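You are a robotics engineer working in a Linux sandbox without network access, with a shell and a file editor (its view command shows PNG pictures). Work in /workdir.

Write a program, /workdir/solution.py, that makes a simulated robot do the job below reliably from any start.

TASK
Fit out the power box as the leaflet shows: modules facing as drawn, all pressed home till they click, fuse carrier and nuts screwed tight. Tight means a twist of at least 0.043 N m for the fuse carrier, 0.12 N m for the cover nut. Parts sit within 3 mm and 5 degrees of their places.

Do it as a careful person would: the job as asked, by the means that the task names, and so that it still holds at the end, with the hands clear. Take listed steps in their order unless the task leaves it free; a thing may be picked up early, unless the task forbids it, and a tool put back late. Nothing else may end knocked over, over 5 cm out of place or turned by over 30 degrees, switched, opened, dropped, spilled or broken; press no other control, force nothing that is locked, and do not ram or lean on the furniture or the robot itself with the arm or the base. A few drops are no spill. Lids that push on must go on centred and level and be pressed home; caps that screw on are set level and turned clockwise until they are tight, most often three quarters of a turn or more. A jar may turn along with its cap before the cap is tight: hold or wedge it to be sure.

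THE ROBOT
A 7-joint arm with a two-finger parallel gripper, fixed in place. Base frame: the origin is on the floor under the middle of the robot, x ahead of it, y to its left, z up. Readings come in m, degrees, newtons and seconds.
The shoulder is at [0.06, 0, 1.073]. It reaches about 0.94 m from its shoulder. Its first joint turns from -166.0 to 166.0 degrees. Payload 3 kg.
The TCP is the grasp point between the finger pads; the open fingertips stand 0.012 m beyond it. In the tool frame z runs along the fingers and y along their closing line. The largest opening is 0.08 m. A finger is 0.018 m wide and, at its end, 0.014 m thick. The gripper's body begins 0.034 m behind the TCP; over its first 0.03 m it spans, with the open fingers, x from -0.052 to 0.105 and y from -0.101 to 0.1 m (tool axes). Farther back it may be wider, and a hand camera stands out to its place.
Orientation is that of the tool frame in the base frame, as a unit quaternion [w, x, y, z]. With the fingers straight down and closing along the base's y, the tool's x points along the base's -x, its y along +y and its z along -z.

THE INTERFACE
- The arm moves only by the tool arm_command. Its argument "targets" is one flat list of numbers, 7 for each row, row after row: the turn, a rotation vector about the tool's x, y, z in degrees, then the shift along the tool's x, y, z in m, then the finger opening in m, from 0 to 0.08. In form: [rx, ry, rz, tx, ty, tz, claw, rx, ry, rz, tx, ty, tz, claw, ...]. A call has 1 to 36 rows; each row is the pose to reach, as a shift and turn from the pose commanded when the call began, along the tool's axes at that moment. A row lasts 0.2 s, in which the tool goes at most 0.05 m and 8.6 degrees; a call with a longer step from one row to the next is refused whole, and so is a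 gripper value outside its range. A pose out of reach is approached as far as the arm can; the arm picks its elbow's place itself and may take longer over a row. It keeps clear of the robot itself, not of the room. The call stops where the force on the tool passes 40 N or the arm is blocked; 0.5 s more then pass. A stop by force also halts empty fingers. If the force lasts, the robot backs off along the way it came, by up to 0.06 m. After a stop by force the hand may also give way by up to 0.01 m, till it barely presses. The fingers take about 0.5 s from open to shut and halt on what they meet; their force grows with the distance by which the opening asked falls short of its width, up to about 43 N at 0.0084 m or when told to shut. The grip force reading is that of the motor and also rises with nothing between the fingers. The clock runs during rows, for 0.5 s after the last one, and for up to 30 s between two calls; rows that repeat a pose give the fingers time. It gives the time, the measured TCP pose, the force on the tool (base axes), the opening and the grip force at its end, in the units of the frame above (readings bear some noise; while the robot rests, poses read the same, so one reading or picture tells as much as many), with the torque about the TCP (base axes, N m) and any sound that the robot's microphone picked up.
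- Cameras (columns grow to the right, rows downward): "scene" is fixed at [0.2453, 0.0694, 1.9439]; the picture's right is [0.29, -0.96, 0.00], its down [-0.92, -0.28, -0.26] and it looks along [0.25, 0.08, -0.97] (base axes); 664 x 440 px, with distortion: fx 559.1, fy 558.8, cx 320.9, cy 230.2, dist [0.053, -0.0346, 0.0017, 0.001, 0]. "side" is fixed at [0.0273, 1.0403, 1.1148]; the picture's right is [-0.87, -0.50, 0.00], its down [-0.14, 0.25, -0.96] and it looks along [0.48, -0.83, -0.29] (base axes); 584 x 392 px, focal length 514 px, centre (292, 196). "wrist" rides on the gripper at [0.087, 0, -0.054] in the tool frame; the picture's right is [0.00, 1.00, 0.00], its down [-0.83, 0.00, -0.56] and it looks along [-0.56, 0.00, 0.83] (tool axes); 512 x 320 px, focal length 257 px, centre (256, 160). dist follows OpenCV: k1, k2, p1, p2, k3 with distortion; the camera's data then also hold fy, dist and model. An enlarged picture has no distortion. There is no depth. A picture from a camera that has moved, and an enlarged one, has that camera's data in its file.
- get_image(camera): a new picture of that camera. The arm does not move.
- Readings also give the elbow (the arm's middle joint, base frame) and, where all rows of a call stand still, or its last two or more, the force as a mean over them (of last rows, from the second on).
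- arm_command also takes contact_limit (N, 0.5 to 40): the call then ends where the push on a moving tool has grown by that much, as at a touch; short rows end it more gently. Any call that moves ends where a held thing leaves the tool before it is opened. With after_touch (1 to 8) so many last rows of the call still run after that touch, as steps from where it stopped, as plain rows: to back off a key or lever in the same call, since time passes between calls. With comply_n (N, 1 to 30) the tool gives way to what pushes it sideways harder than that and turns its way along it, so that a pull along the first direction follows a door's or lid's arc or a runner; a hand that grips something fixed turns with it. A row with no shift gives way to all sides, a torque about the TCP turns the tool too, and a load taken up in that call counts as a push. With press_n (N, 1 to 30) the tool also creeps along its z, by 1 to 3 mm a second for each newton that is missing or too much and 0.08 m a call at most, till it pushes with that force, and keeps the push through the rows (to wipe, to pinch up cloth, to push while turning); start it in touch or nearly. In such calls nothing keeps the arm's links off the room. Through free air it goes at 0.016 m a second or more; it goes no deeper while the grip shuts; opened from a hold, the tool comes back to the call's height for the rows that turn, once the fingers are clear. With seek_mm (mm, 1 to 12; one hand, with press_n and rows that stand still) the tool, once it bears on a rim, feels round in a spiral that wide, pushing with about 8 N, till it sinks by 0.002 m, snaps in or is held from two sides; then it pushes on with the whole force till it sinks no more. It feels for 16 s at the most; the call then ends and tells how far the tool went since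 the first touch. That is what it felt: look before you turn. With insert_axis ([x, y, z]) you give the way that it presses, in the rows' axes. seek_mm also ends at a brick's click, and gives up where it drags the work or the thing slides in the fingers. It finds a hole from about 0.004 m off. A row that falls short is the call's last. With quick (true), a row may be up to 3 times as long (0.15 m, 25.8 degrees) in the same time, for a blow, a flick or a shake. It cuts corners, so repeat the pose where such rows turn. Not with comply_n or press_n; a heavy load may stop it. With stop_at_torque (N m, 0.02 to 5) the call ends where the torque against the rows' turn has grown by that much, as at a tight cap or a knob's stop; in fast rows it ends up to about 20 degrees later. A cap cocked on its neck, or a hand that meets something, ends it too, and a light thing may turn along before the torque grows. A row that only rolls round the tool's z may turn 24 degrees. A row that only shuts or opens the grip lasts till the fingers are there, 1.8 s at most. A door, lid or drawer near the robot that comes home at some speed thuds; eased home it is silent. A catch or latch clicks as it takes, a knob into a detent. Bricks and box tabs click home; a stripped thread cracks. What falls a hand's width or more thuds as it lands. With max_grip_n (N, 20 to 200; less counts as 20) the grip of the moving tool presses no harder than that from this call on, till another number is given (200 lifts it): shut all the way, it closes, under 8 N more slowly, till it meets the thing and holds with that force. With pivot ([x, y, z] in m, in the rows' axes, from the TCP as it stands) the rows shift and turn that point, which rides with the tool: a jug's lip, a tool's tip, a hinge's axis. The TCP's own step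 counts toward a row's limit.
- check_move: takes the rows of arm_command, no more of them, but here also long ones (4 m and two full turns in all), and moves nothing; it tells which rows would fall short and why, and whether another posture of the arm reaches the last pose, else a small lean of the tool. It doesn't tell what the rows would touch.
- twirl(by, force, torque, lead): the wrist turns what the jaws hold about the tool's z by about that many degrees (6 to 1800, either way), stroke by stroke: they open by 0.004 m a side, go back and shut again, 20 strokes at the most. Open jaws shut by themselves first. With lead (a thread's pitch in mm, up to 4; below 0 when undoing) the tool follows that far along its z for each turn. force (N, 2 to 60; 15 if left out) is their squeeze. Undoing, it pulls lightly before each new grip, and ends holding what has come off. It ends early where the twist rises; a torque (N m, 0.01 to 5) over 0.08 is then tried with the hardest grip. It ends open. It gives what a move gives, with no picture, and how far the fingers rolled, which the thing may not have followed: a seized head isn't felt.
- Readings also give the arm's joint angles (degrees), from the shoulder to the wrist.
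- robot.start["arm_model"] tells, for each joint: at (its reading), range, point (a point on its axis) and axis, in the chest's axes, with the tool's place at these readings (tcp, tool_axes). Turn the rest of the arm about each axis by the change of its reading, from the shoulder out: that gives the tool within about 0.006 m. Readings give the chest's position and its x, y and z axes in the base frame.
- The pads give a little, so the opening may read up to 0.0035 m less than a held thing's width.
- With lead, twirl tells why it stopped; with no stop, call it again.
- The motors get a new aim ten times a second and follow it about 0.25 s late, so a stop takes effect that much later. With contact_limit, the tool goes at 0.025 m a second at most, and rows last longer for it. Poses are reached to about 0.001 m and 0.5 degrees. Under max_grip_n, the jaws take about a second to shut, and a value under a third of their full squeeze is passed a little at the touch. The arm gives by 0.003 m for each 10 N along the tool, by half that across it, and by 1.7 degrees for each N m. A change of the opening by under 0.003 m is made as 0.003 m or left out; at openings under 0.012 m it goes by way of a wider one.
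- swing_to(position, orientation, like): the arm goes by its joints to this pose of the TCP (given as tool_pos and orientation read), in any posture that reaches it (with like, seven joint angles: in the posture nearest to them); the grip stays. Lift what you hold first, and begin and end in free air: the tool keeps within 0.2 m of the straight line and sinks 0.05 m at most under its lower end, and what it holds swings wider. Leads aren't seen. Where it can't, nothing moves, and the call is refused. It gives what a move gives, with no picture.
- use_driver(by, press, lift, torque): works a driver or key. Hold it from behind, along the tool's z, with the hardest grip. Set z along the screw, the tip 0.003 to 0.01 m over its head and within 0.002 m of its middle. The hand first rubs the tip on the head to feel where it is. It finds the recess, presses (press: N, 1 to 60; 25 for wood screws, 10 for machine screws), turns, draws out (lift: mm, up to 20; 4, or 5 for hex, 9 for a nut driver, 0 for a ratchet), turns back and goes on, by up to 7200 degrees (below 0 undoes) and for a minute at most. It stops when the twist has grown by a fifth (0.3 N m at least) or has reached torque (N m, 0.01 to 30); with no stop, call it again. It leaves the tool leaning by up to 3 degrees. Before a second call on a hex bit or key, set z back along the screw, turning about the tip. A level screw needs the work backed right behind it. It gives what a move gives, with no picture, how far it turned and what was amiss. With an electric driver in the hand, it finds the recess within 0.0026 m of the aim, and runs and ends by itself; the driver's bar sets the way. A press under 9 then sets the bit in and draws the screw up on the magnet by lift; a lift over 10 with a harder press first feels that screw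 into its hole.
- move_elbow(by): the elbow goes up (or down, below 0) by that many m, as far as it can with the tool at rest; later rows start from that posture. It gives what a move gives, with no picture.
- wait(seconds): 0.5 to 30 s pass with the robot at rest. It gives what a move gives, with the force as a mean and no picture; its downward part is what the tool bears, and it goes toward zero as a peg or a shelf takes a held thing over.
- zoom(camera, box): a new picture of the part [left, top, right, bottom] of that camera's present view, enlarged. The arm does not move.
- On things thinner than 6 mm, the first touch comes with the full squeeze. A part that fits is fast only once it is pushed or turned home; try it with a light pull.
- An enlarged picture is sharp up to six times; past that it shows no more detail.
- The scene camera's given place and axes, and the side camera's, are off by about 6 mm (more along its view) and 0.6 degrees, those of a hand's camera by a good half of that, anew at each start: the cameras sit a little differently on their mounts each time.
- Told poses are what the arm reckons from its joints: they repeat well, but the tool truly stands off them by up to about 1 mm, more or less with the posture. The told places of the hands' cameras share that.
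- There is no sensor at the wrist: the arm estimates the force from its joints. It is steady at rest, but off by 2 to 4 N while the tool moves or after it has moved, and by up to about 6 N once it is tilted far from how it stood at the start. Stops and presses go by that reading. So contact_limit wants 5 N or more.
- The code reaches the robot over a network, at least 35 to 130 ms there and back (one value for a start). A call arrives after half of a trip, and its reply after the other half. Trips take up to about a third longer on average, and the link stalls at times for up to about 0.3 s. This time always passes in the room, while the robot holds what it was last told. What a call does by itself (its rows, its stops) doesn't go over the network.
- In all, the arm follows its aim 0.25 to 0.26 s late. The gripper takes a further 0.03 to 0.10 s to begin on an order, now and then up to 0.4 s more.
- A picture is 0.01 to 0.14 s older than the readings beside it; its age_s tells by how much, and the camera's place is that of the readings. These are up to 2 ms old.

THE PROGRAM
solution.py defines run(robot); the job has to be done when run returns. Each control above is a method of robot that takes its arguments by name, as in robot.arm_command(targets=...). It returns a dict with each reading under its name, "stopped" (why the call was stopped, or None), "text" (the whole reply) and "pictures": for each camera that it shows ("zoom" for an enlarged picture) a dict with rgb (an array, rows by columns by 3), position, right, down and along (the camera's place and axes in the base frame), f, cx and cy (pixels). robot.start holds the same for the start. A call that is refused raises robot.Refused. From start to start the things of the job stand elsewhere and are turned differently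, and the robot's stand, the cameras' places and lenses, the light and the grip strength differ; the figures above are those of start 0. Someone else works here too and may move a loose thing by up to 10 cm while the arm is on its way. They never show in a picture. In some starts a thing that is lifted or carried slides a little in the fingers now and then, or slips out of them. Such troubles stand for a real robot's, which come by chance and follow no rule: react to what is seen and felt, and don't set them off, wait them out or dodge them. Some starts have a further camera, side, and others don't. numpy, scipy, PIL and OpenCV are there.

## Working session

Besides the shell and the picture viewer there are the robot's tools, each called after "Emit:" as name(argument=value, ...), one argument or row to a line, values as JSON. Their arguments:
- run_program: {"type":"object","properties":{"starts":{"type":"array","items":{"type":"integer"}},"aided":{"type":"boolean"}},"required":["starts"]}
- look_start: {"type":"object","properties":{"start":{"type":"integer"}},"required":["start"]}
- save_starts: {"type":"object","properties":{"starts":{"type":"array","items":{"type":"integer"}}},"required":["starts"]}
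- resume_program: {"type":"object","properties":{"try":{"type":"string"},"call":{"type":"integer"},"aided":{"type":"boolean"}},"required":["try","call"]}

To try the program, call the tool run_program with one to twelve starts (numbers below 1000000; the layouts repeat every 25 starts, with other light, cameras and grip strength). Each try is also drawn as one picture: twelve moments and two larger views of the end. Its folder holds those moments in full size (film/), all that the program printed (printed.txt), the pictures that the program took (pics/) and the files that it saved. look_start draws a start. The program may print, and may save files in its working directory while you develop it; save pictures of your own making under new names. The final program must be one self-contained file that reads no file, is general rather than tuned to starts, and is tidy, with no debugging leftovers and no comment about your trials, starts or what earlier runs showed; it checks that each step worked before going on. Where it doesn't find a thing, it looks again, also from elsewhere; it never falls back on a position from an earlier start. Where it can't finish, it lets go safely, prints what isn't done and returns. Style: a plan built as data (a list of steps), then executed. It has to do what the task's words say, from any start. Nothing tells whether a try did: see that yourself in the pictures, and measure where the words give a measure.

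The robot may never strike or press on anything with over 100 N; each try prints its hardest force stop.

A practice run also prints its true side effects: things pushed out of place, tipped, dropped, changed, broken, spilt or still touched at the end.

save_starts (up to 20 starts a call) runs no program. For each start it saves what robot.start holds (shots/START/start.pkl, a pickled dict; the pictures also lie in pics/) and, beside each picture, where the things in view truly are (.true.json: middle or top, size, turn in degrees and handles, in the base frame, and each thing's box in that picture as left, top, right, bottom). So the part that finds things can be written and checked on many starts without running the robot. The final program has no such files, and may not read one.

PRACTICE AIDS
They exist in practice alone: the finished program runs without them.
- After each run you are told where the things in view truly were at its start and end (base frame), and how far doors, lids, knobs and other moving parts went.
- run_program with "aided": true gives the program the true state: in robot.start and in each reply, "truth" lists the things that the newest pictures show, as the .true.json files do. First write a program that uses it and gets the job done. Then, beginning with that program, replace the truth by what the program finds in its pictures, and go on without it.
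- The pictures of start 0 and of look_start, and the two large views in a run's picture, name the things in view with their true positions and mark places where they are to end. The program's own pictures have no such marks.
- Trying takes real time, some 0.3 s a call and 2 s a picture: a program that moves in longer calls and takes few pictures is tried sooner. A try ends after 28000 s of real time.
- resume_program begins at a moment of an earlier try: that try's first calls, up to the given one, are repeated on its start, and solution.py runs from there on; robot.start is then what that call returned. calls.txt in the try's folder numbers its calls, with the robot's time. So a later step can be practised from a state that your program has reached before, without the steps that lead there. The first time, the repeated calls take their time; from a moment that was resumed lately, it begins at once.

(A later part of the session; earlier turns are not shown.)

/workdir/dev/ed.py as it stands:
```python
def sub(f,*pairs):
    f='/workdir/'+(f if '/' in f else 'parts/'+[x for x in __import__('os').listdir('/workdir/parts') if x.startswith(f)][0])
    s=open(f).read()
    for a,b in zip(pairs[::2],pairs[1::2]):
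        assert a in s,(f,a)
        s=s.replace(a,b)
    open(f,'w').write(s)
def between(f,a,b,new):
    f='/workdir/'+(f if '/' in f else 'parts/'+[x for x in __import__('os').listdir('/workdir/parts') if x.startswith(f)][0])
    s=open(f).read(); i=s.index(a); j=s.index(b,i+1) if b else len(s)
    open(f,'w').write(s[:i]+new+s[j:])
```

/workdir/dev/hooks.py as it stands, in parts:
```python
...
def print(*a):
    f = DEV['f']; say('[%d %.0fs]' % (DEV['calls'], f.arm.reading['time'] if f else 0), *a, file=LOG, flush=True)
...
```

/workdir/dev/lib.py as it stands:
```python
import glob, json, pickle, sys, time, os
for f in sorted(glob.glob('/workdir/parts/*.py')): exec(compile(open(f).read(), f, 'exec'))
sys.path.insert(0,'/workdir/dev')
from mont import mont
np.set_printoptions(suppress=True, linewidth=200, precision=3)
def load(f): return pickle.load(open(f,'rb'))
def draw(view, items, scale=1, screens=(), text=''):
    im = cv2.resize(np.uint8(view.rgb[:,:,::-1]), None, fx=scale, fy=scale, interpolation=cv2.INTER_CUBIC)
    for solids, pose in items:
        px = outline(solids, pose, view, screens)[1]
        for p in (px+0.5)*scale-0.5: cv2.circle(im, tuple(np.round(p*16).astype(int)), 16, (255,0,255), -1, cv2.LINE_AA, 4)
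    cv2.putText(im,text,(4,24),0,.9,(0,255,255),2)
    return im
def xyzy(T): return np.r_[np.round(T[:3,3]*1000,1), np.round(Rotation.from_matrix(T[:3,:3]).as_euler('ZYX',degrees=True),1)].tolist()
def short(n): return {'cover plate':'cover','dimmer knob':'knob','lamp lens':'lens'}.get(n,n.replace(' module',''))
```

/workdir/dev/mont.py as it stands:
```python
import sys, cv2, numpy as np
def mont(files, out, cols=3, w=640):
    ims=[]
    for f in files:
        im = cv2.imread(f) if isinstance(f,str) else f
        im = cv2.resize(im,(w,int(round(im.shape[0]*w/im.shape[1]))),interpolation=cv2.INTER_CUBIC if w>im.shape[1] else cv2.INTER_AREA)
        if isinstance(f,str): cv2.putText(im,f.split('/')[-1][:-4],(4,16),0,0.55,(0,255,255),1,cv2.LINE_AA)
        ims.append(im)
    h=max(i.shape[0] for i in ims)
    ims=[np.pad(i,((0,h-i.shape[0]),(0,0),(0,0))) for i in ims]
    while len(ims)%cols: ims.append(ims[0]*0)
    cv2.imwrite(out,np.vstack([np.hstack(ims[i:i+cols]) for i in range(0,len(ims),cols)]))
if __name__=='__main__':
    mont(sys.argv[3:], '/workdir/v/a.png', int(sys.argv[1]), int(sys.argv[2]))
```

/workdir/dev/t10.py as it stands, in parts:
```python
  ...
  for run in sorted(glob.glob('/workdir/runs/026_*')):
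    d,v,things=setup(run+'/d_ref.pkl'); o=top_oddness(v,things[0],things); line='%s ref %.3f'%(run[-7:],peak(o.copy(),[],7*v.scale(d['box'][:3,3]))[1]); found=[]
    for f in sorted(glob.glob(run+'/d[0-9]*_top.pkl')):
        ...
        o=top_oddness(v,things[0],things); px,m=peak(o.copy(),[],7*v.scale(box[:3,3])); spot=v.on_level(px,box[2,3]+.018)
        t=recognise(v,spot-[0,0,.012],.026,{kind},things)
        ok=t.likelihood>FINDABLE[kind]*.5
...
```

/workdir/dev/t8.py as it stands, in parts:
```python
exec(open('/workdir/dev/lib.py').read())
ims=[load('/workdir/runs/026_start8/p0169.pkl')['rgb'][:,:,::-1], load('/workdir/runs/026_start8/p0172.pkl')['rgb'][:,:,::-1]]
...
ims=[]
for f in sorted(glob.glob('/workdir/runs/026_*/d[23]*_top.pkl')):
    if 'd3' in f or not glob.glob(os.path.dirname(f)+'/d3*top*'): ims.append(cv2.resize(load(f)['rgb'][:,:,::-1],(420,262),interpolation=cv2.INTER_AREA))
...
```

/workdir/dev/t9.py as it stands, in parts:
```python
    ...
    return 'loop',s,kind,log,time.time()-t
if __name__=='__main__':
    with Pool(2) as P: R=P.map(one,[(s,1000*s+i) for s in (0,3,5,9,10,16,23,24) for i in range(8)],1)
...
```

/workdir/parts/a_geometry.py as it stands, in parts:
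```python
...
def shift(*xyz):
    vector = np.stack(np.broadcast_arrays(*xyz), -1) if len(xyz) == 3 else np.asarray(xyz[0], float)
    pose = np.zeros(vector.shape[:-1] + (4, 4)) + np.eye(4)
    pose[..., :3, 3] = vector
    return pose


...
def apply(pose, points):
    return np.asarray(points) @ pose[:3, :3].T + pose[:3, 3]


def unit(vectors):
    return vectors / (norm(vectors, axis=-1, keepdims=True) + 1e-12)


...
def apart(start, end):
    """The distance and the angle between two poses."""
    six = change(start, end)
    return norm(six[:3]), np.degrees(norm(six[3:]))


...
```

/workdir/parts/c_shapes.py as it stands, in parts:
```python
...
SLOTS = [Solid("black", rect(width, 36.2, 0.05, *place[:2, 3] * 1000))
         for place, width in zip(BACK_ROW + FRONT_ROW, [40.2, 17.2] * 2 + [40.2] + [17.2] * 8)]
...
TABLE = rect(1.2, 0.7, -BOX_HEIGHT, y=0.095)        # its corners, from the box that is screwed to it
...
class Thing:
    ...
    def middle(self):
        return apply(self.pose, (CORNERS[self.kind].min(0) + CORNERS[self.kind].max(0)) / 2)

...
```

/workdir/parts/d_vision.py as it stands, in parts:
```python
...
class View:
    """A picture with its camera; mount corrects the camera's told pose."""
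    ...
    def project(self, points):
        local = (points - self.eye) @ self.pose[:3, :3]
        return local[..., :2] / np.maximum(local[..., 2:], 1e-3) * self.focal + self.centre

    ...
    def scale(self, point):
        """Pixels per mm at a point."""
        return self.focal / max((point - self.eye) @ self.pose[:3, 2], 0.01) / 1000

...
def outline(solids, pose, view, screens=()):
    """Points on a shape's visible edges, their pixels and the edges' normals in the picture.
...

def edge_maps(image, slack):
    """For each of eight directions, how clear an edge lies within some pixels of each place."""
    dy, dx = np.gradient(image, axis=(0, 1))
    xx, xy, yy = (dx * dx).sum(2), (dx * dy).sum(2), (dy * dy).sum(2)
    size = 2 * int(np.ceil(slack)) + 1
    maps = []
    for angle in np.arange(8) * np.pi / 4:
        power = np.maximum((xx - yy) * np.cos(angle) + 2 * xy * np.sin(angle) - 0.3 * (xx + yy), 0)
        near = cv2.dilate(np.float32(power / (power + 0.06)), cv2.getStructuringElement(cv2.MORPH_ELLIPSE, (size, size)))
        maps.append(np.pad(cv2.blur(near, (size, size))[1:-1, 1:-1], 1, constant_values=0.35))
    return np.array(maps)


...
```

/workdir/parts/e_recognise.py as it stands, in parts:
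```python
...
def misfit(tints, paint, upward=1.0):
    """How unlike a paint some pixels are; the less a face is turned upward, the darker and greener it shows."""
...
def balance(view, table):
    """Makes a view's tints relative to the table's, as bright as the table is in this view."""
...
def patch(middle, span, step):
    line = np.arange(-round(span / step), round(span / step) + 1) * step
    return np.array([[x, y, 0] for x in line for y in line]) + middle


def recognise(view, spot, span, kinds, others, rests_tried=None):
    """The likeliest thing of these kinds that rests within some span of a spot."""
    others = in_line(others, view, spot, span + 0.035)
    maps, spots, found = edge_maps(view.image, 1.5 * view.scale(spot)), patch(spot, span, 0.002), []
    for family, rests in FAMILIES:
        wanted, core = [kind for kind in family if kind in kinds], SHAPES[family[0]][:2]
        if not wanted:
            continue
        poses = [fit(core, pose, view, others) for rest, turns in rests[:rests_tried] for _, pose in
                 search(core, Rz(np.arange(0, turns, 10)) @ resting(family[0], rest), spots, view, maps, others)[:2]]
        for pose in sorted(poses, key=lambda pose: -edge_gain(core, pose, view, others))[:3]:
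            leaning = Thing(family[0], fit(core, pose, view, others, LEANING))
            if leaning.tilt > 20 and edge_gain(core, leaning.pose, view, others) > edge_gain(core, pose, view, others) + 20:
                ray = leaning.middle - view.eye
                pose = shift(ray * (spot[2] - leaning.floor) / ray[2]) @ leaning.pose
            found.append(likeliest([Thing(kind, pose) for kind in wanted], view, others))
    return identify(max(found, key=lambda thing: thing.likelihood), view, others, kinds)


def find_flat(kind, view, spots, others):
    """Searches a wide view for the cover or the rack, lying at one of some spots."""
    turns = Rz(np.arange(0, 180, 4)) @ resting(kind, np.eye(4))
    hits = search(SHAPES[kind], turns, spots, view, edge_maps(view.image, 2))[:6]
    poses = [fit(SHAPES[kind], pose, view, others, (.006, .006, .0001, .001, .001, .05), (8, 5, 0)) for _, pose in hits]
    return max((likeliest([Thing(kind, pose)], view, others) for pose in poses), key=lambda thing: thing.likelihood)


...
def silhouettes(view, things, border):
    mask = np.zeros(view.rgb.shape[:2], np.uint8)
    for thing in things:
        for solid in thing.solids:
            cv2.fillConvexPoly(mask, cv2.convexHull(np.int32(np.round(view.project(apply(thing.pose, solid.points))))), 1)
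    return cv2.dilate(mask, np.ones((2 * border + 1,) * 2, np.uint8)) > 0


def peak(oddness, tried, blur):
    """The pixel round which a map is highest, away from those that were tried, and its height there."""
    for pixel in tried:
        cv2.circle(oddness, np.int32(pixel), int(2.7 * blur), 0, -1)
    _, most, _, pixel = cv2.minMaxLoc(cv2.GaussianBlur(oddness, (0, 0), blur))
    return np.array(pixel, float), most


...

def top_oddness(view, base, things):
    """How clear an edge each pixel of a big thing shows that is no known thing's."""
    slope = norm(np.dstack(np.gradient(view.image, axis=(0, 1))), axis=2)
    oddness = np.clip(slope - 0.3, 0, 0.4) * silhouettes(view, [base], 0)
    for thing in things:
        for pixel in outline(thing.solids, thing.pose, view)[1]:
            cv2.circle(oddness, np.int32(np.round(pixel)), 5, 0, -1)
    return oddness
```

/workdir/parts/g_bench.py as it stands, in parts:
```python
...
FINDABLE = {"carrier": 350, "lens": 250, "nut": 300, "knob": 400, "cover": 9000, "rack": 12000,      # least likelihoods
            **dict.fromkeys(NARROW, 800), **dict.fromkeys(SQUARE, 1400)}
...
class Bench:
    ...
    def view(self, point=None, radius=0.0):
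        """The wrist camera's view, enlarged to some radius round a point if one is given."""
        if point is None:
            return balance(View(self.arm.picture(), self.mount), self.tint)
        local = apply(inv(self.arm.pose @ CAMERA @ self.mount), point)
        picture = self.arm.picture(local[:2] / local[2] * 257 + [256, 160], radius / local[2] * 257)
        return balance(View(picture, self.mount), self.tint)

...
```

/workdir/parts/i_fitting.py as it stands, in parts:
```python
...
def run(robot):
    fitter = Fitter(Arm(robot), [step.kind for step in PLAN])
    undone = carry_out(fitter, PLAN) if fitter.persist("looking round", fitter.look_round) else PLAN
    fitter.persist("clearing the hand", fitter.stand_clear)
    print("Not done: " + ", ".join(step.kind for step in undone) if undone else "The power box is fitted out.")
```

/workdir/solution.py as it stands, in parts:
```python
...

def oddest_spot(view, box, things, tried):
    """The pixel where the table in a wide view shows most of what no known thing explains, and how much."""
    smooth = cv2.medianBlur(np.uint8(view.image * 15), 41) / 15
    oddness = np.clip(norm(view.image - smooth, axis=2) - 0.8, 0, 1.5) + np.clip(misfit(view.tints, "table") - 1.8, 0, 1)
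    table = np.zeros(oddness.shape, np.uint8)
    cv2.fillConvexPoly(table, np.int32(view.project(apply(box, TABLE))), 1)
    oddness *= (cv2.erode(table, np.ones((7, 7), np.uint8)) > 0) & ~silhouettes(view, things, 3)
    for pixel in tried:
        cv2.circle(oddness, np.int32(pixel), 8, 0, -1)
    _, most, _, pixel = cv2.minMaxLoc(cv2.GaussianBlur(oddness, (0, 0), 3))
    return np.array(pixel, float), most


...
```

View /workdir/v/a.png

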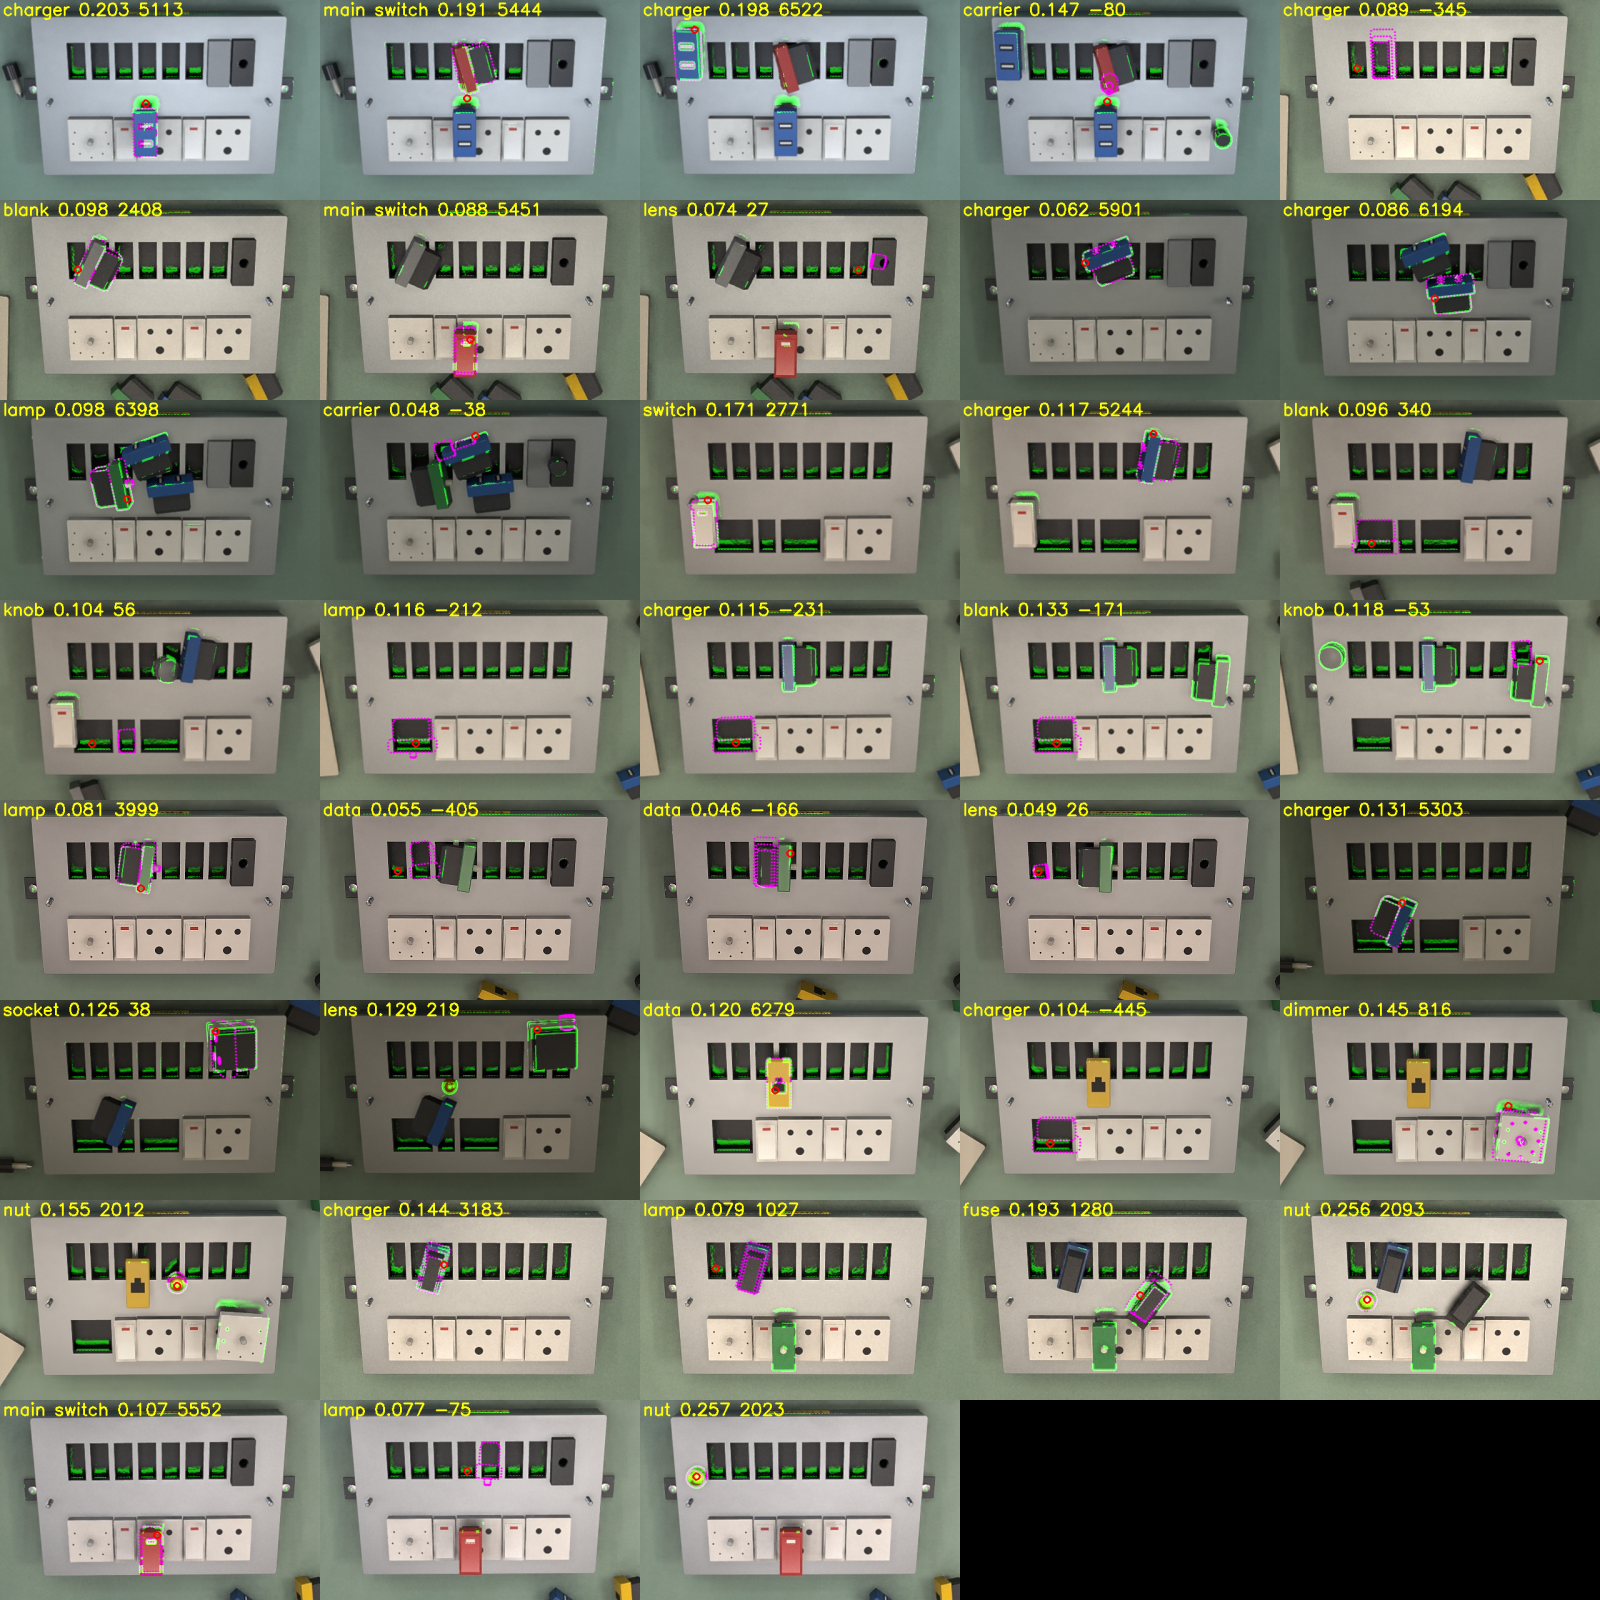

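```bash
cd /workdir; python - <<'E'
exec(open('dev/ed.py').read())
between('e','def top_oddness(',None,'''def top_oddness(view, base, things):
    """How clear an edge each pixel of a big thing shows that is no known thing's."""
    slope = norm(np.dstack(np.gradient(view.image, axis=(0, 1))), axis=2)
    return np.clip(slope - 0.3, 0, 0.3) * (silhouettes(view, [base], 0) & ~explained(view, things, 4))
''')
sub('e','def recognise(','''def explained(view, things, border):
    """Where a view is expected to show the edges of known things, or the insides of their holes."""
    mask = np.zeros(view.rgb.shape[:2], np.uint8)
    for thing in things:
        for pixel in outline(thing.solids, thing.pose, view, [other for other in things if other is not thing])[1]:
            cv2.circle(mask, np.int32(np.round(pixel)), border, 1, -1)
        for hole in SLOTS if thing.kind == "box" else []:
            if not any(other.mounted and apart(other.pose, thing.pose @ shift(hole.points.mean(0)))[0] < 0.001 for other in things):
                cv2.fillConvexPoly(mask, np.int32(view.project(apply(thing.pose, hole.points))), 1)
    return mask > 0


def recognise(''','''    maps, spots, found = edge_maps(view.image, 1.5 * view.scale(spot)), patch(spot, span, 0.002), []
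''','''    maps = edge_maps(view.image, 1.5 * view.scale(spot), explained(view, others, 3))
    spots, found = patch(spot, span, 0.002), []
''')
sub('d','def edge_maps(image, slack):','def edge_maps(image, slack, blind=False):','lies within some pixels of each place."""','lies within some pixels of each place; blind pixels tell nothing."""',
'''        near = cv2.dilate(np.float32(power / (power + 0.06)), cv2''','''        clear = np.float32(np.minimum(power / (power + 0.06), np.where(blind, 0.45, 1)))
        near = cv2.dilate(clear, cv2''')
sub('dev/t10.py','7*v.scale','10*v.scale','.026,{kind}','.034,{kind}')
E
export OMP_NUM_THREADS=1; time python dev/t10.py
```

```text
_start1 ref 0.036 | charger 0.127 5112 | main switch 0.114 5245 | charger 0.133 6522 | carrier 0.089 174
start11 ref 0.026 | charger 0.028 -2353 | blank 0.040 2403 | main switch 0.093 5433 | lens 0.073 0
start12 ref 0.030 | charger 0.026 -2131 | charger 0.064 6571 | lamp 0.064 6479 | carrier 0.045 670
start13 ref 0.031 | switch 0.102 2786 | charger 0.064 5250 | blank 0.057 356 | knob 0.058 18
start15 ref 0.028 | lamp 0.029 -3074 | charger 0.040 2915 | blank 0.060 2049 | knob 0.066 817
_start2 ref 0.030 | lamp 0.041 4033 | data 0.026 -419 | data 0.028 -1996 | lens 0.025 -123
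_start4 ref 0.024 | charger 0.075 5303 | socket 0.079 2260 | lens 0.063 1509
_start6 ref 0.028 | data 0.078 6280 | charger 0.027 -2306 | dimmer 0.104 3491 | nut 0.091 14
_start7 ref 0.029 | charger 0.049 3163 | lamp 0.080 6352 | fuse 0.116 990 | nut 0.133 2070
_start8 ref 0.027 | main switch 0.094 5535 | lamp 0.046 -1780 | nut 0.129 2023
real	0m47.827s
user	0m47.150s
sys	0m0.255s
```

View /workdir/v/a.png

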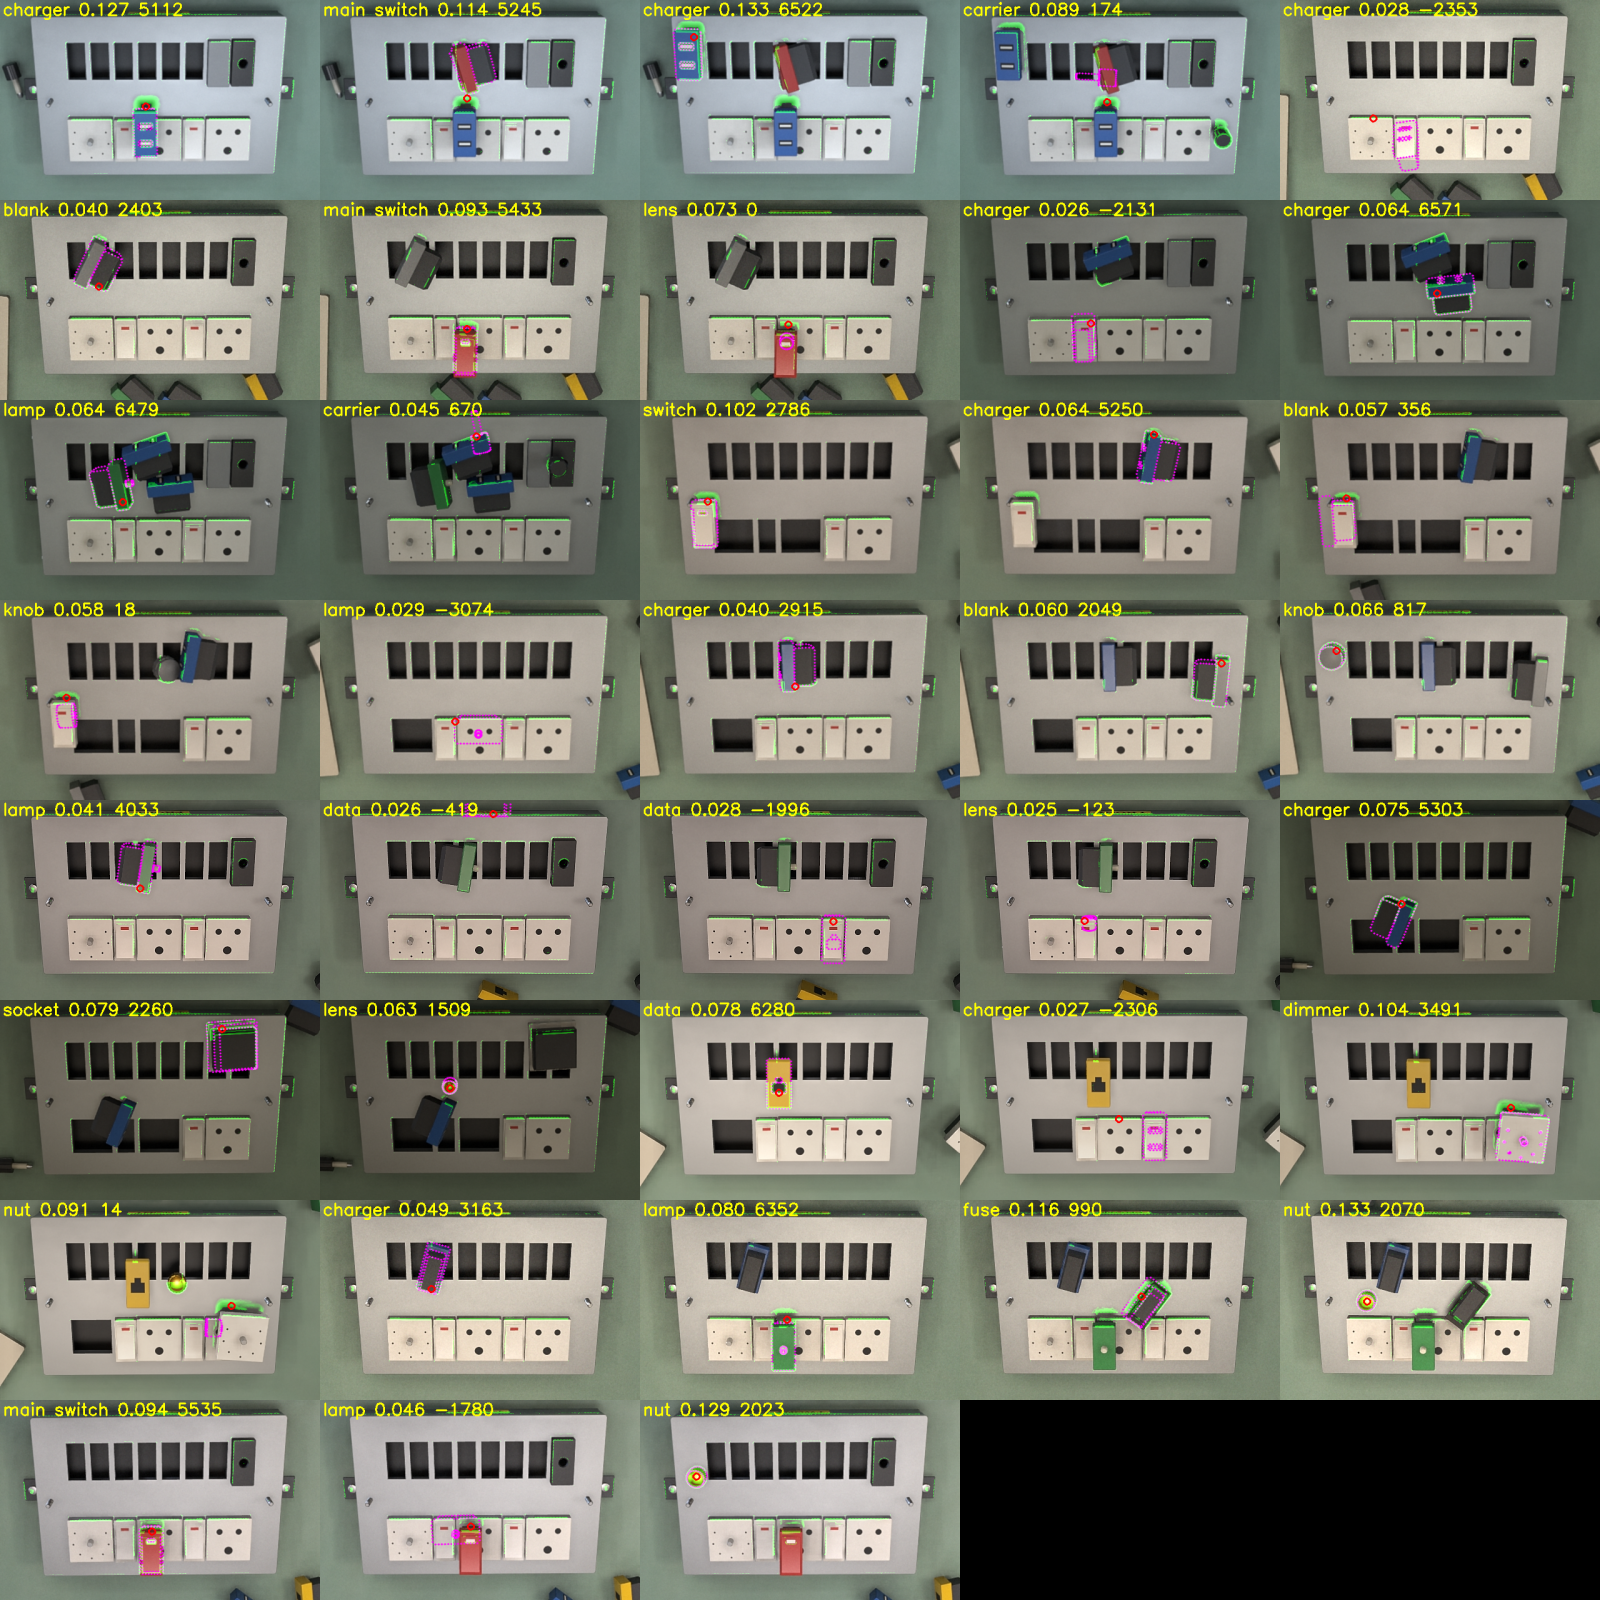

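```bash
cd /workdir; python - <<'E'
exec(open('dev/ed.py').read())
between('e','def peak(',None,'''def oddest_spot(view, box, things, tried):
    """The pixel where the table in a wide view shows most of what no known thing explains, and how much."""
    smooth = cv2.medianBlur(np.uint8(view.image * 15), 41) / 15
    oddness = np.clip(norm(view.image - smooth, axis=2) - 0.8, 0, 1.5) + np.clip(misfit(view.tints, "table") - 1.8, 0, 1)
    table = np.zeros(oddness.shape, np.uint8)
    cv2.fillConvexPoly(table, np.int32(view.project(apply(box, TABLE))), 1)
    oddness *= (cv2.erode(table, np.ones((7, 7), np.uint8)) > 0) & ~silhouettes(view, things, 3)
    for pixel in tried:
        cv2.circle(oddness, np.int32(pixel), 8, 0, -1)
    _, most, _, pixel = cv2.minMaxLoc(cv2.GaussianBlur(oddness, (0, 0), 3))
    return np.array(pixel, float), most
''')
sub('e','def find_flat(','''def find_on(base, view, kinds, others):
    """The likeliest thing of these kinds that lies on the box, the cover or the rack; its height is only a guess."""
    spots = [[x, y, 0.008 * (base.kind != "rack")] for x in (-.09, -.03, .03, .09) for y in ((0,) if base.kind == "rack" else (-.055, 0, .055))]
    return max((recognise(view, spot, 0.032, kinds, others) for spot in apply(base.pose, spots)), key=lambda thing: thing.likelihood)


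def find_flat(''')
E
cat > dev/t10.py <<'E'
exec(open('/workdir/dev/lib.py').read())
from multiprocessing import Pool
def setup(f):
    d=load(f); v=balance(View(d,d['mount']),d['tint']); things=[Thing(k,p,mounted=m) for k,p,m in d['things']]; return d,v,things
def one(run):
    ims=[]; d,v,things=setup(run+'/d_ref.pkl'); line=run[-7:]+' ref '+' '.join('%s %d'%(k,find_on(things[0],v,{k},things).likelihood) for k in [('switch','knob'),('blank','carrier'),('socket','fuse')][len(run)%2+int(run[-1])%2]); found=[]
    for f in sorted(glob.glob(run+'/d[0-9]*_top.pkl')):
        d,v,things=setup(f); kind=f.split('/')[-1].split('_')[1].replace('-',' '); things+=found; box=d['box']; t0=time.time()
        t=find_on(things[0],v,{kind},things); line+='\n    %s %d (%.0fs)'%(kind,t.likelihood,time.time()-t0)
        fc=f.replace('_top','_close')
        if t.likelihood>FINDABLE[kind]*.5 and os.path.exists(fc):
            d2,v2,_=setup(fc); s=recognise(v2,np.r_[t.middle[:2],t.floor],.02,{kind},things)
            rays=unit(np.array([t.middle-v.eye,s.middle-v2.eye])); far=np.linalg.lstsq(rays.T*[-1,1],v.eye-v2.eye,rcond=None)[0][1]
            p=v2.eye+rays[1]*far; s2=recognise(v2,p-[0,0,s.middle[2]-s.floor],.006,{kind},things)
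            tr=min([x for x in d2['truth'] if 'middle' in x],key=lambda x:norm(np.array(x['middle'])-s2.middle))
            line+=' second %d ang %.0f third %d floor %.1f tilt %.0f truth %s %s'%(s.likelihood,np.degrees(np.arccos(rays[0]@rays[1])),s2.likelihood,(s2.floor-box[2,3])*1000,s2.tilt,tr['name'],np.round((s2.middle-tr['middle'])*1000,1))
            found.append(s2); ims.append(cv2.resize(draw(v2,[(s2.solids,s2.pose)],text='%s %d'%(kind,s2.likelihood)),(320,200),interpolation=cv2.INTER_AREA))
    print(line,flush=True); return ims
if __name__=='__main__':
  with Pool(2) as P: ims=sum(P.map(one,sorted(glob.glob('/workdir/runs/026_*')),1),[])
  ims+=[0*ims[0]]*(-len(ims)%5)
  cv2.imwrite('/workdir/v/a.png',np.vstack([np.hstack(ims[i:i+5]) for i in range(0,len(ims),5)]))
E
export OMP_NUM_THREADS=1; time python dev/t10.py
```

```text
multiprocessing.pool.RemoteTraceback: 
"""
Traceback (most recent call last):
  File "/workdir/dev/t10.py", line 15, in one
    tr=min([x for x in d2['truth'] if 'middle' in x],key=lambda x:norm(np.array(x['middle'])-s2.middle))
ValueError: min() iterable argument is empty
"""

The above exception was the direct cause of the following exception:

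Traceback (most recent call last):
  File "/workdir/dev/t10.py", line 20, in <module>
    with Pool(2) as P: ims=sum(P.map(one,sorted(glob.glob('/workdir/runs/026_*')),1),[])
                               ~~~~~^^^^^^^^^^^^^^^^^^^^^^^^^^^^^^^^^^^^^^^^^^^^^^^^
ValueError: min() iterable argument is empty

real	2m55.464s
user	5m39.183s
sys	0m1.873s
```

View /workdir/v/a.png

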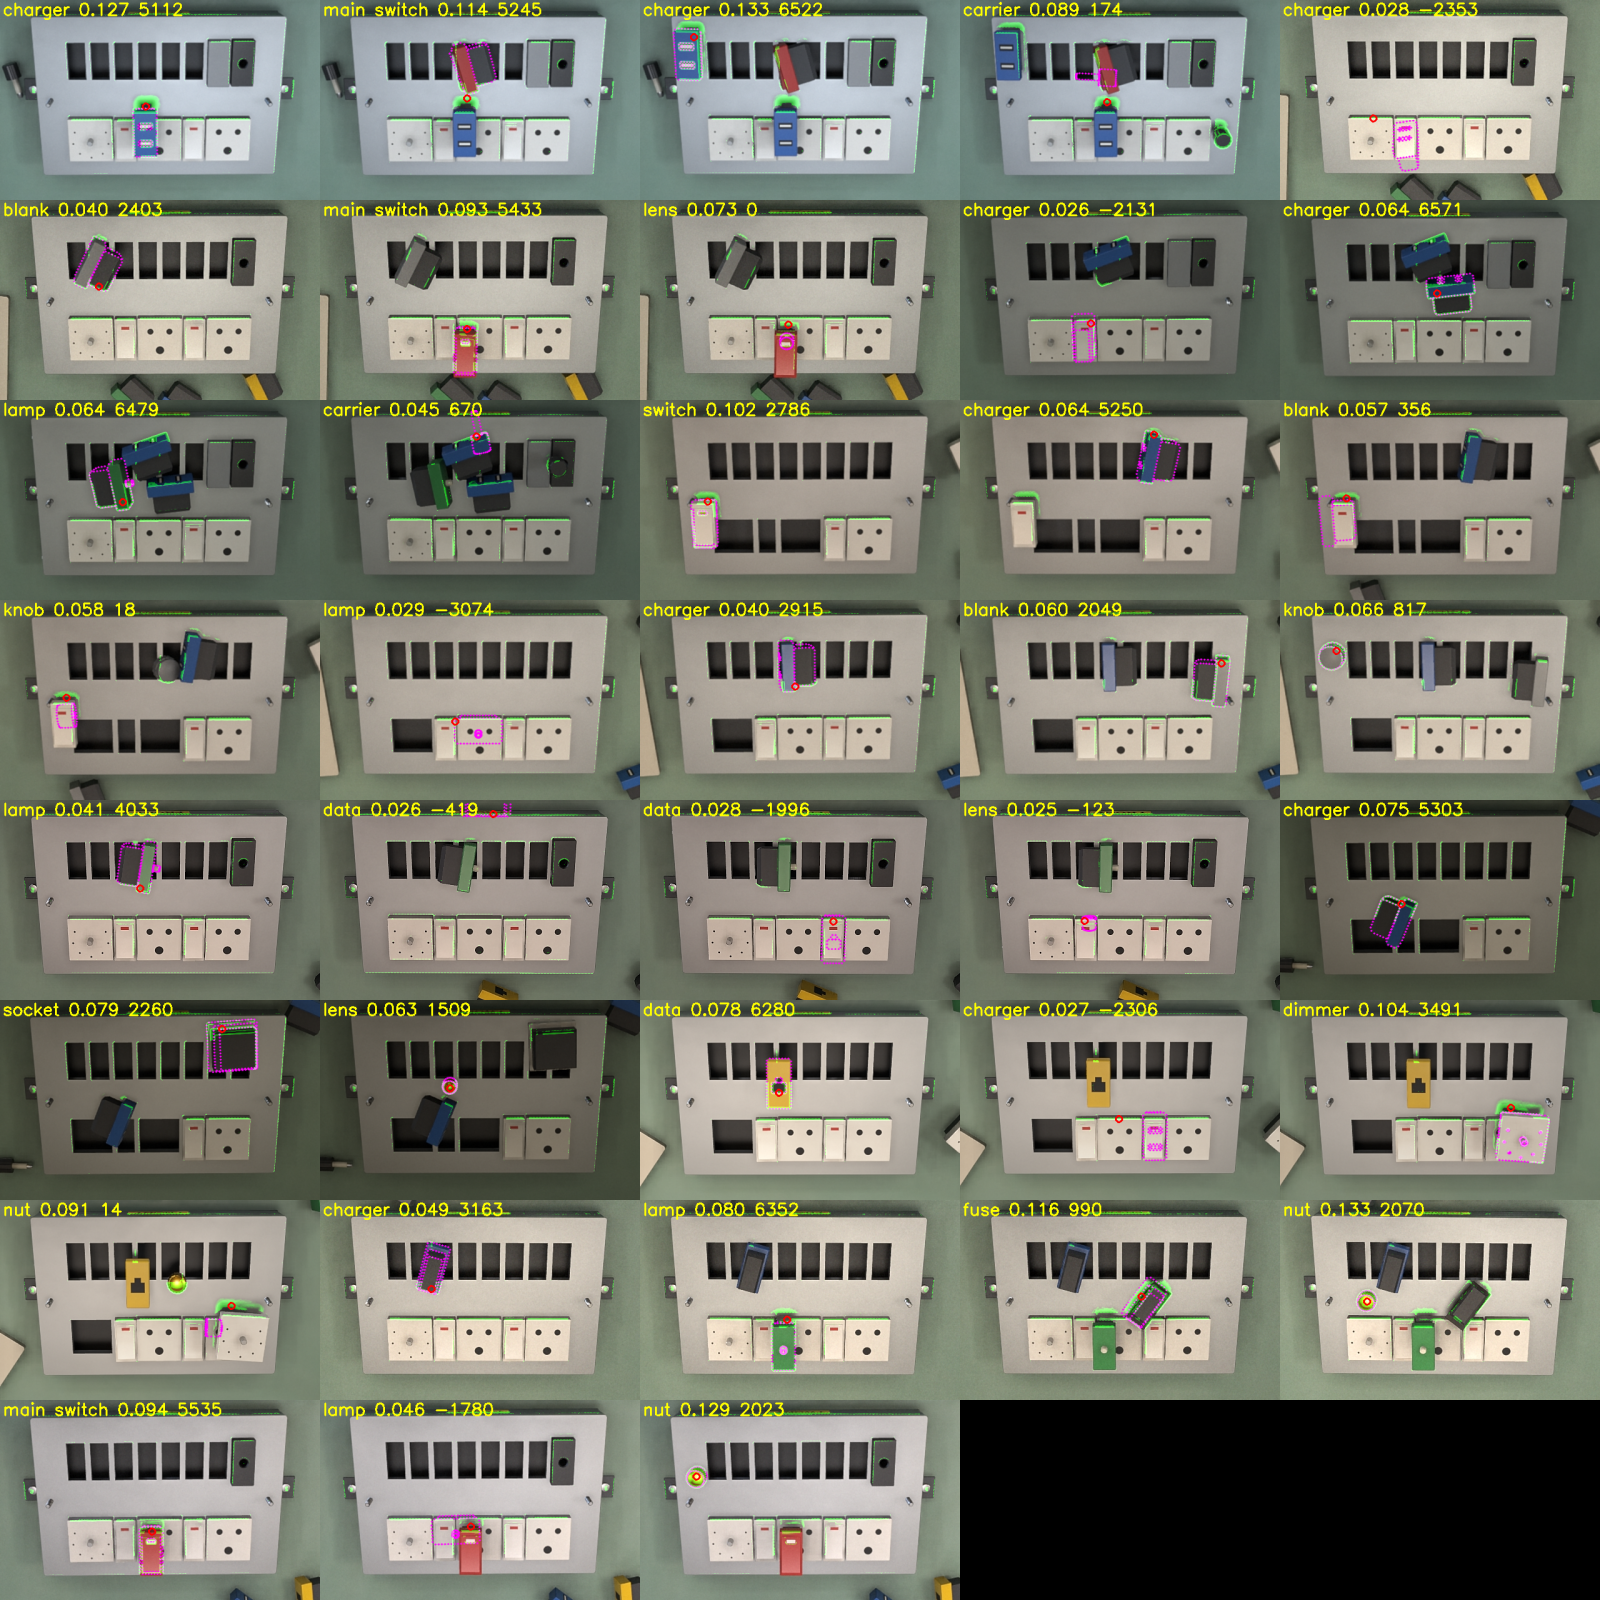

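```bash
cd /workdir; python - <<'E'
import pickle,glob
d=pickle.load(open(sorted(glob.glob('/workdir/runs/026_start1/d0*_close.pkl'))[0],'rb')); print(str(d['truth'])[:500])
E
```

```text
[{'name': 'cover plate', 'centre': [0.13, -0.588, 0.753], 'size': [0.244, 0.164, 0.026], 'yaw': -137.0, 'tilt': 0, 'foot_top_z': [0.74, 0.766]}, {'name': 'socket module', 'centre': [0.425, -0.327, 0.781], 'size': [0.045, 0.045, 0.032], 'yaw': -135.0, 'tilt': 0, 'foot_top_z': [0.765, 0.797]}, {'name': 'switch module', 'centre': [0.352, -0.401, 0.783], 'size': [0.022, 0.045, 0.036], 'yaw': -135.0, 'tilt': 1, 'foot_top_z': [0.765, 0.801]}, {'name': 'socket module', 'centre': [0.376, -0.376, 0.781],
```

```bash
cd /workdir; python - <<'E'
exec(open('dev/ed.py').read())
sub('dev/t10.py',"if 'middle' in x","if 'centre' in x","x['middle']","x['centre']","tr['middle'])*1000,1))","tr['centre'])*1000,1))+' tilt %s'%tr['tilt']")
E
export OMP_NUM_THREADS=1; time python dev/t10.py
```

```text
_start1 ref blank 384 carrier 359
    charger 5109 (11s) second 5789 ang 6 third 5180 floor 14.8 tilt 0 truth charger module [0.1 1.  3.8] tilt 0
    main switch 5317 (11s) second 4616 ang 8 third 5121 floor -6.5 tilt 85 truth main switch module [ 1.4 -1.4 -4.5] tilt 81
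    charger 6463 (11s) second 5095 ang 15 third 5004 floor 8.8 tilt 0 truth charger module [-1.4  1.6  9.8] tilt 0
    carrier 471 (5s) second 0 ang 30 third 0 floor 54.2 tilt 90 truth charger module [-28.5  -3.2  35.1] tilt 0
start11 ref socket 1102 fuse 475
    charger 106 (11s)
    blank 2408 (11s) second 978 ang 21 third 1304 floor 0.6 tilt 81 truth blank module [ 0.3 -0.4  1.5] tilt 81
    main switch 5347 (10s) second 6131 ang 9 third 4977 floor 22.7 tilt 0 truth main switch module [-3.5 -1.  11.2] tilt 0
    lens 179 (5s) second 109 ang 18 third 67 floor -31.5 tilt 90 truth data module [ -0.4 -11.2  10.9] tilt 81
start13 ref socket 1198 fuse 346
    switch 2758 (9s) second 2233 ang 10 third 2269 floor 6.8 tilt 0 truth switch module [-3.4 -0.6  6.9] tilt 0
    charger 5122 (9s) second 4426 ang 23 third 5175 floor -0.6 tilt 81 truth charger module [-0.2  0.4  0. ] tilt 82
    blank 909 (8s) second 0 ang 38 third 0 floor 29.9 tilt 0 truth switch module [-100.4  -70.1   28.2] tilt 0
    knob 742 (4s) second 241 ang 7 third 297 floor 1.7 tilt 90 truth dimmer knob [-2.   0.2  6.6] tilt 19
start12 ref blank 154 carrier 437
    charger 5886 (11s) second -180 ang 18 third -150 floor 30.8 tilt 0 truth charger module [-3.7  3.1 37. ] tilt 81
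    charger 5475 (11s) second 5354 ang 23 third 6145 floor -3.1 tilt 81 truth charger module [ 0.4 -0.4 -2.6] tilt 81
    lamp 6191 (11s) second 5260 ang 2 third 6818 floor -0.1 tilt 81 truth lamp module [-0.1  0.2 -0.2] tilt 81
    carrier 496 (6s) second -11 ang 38 third 43 floor -2.8 tilt 90 truth charger module [-13.2   0.5  -4.6] tilt 81
start15 ref socket 951 fuse 411
    lamp -366 (10s)
    charger 2967 (11s) second 3649 ang 13 third 4334 floor -2.7 tilt 88 truth charger module [-0.2 -0.6 -0.1] tilt 90
    blank 2186 (9s) second 1501 ang 14 third 1829 floor 1.6 tilt 81 truth blank module [-0.8 -0.7  2.1] tilt 81
    knob 813 (4s) second 474 ang 12 third 366 floor -3.4 tilt 0 truth dimmer knob [ 0.4 -1.8 -3.3] tilt 0
_start2 ref switch 1263 knob 378
    lamp 3983 (11s) second 2653 ang 41 third 4344 floor -2.5 tilt 81 truth lamp module [ 4.9 -3.4 -0.9] tilt 90
    data 1882 (11s) second 103 ang 32 third 65 floor -21.5 tilt 180 truth lamp module [  3.6 -12.9 -14.6] tilt 90
    data 829 (11s) second 0 ang 22 third 0 floor 69.2 tilt 0 truth lamp module [-22.7 -18.9  76.1] tilt 90
    lens 715 (5s) second 0 ang 24 third 0 floor -36.6 tilt 0 truth data module [-27.9 -16.6   5.5] tilt 81
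_start6 ref switch 1278 knob 163
    data 6232 (11s) second 6218 ang 7 third 7460 floor -3.3 tilt 0 truth data module [ 0.8  0.4 -2.5] tilt 0
    charger -141 (9s)
    dimmer 3622 (11s) second 1066 ang 7 third 1126 floor 15.8 tilt 0 truth dimmer module [-0.7 -0.6  4.2] tilt 0
    nut 2002 (4s) second 1781 ang 10 third 2053 floor 0.1 tilt 0 truth data module [-23.9  29.3  -7.7] tilt 0
_start8 ref switch 916 knob 290
    main switch 6094 (11s) second 7244 ang 26 third 7581 floor 12.2 tilt 0 truth main switch module [0.1 0.  0.5] tilt 0
    lamp 194 (11s)
    nut 2011 (5s) second 1838 ang 17 third 2070 floor 1.4 tilt 0 truth dimmer module [-24.2 -67.7   8.3] tilt 0multiprocessing.pool.RemoteTraceback: 
"""
Traceback (most recent call last):
  File "/workdir/dev/t10.py", line 15, in one
    tr=min([x for x in d2['truth'] if 'centre' in x],key=lambda x:norm(np.array(x['centre'])-s2.middle))
ValueError: min() iterable argument is empty
"""

The above exception was the direct cause of the following exception:

Traceback (most recent call last):
  File "/workdir/dev/t10.py", line 20, in <module>
    with Pool(2) as P: ims=sum(P.map(one,sorted(glob.glob('/workdir/runs/026_*')),1),[])
                               ~~~~~^^^^^^^^^^^^^^^^^^^^^^^^^^^^^^^^^^^^^^^^^^^^^^^^
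ValueError: min() iterable argument is empty

real	4m35.313s
user	8m20.011s
sys	0m1.501s
```

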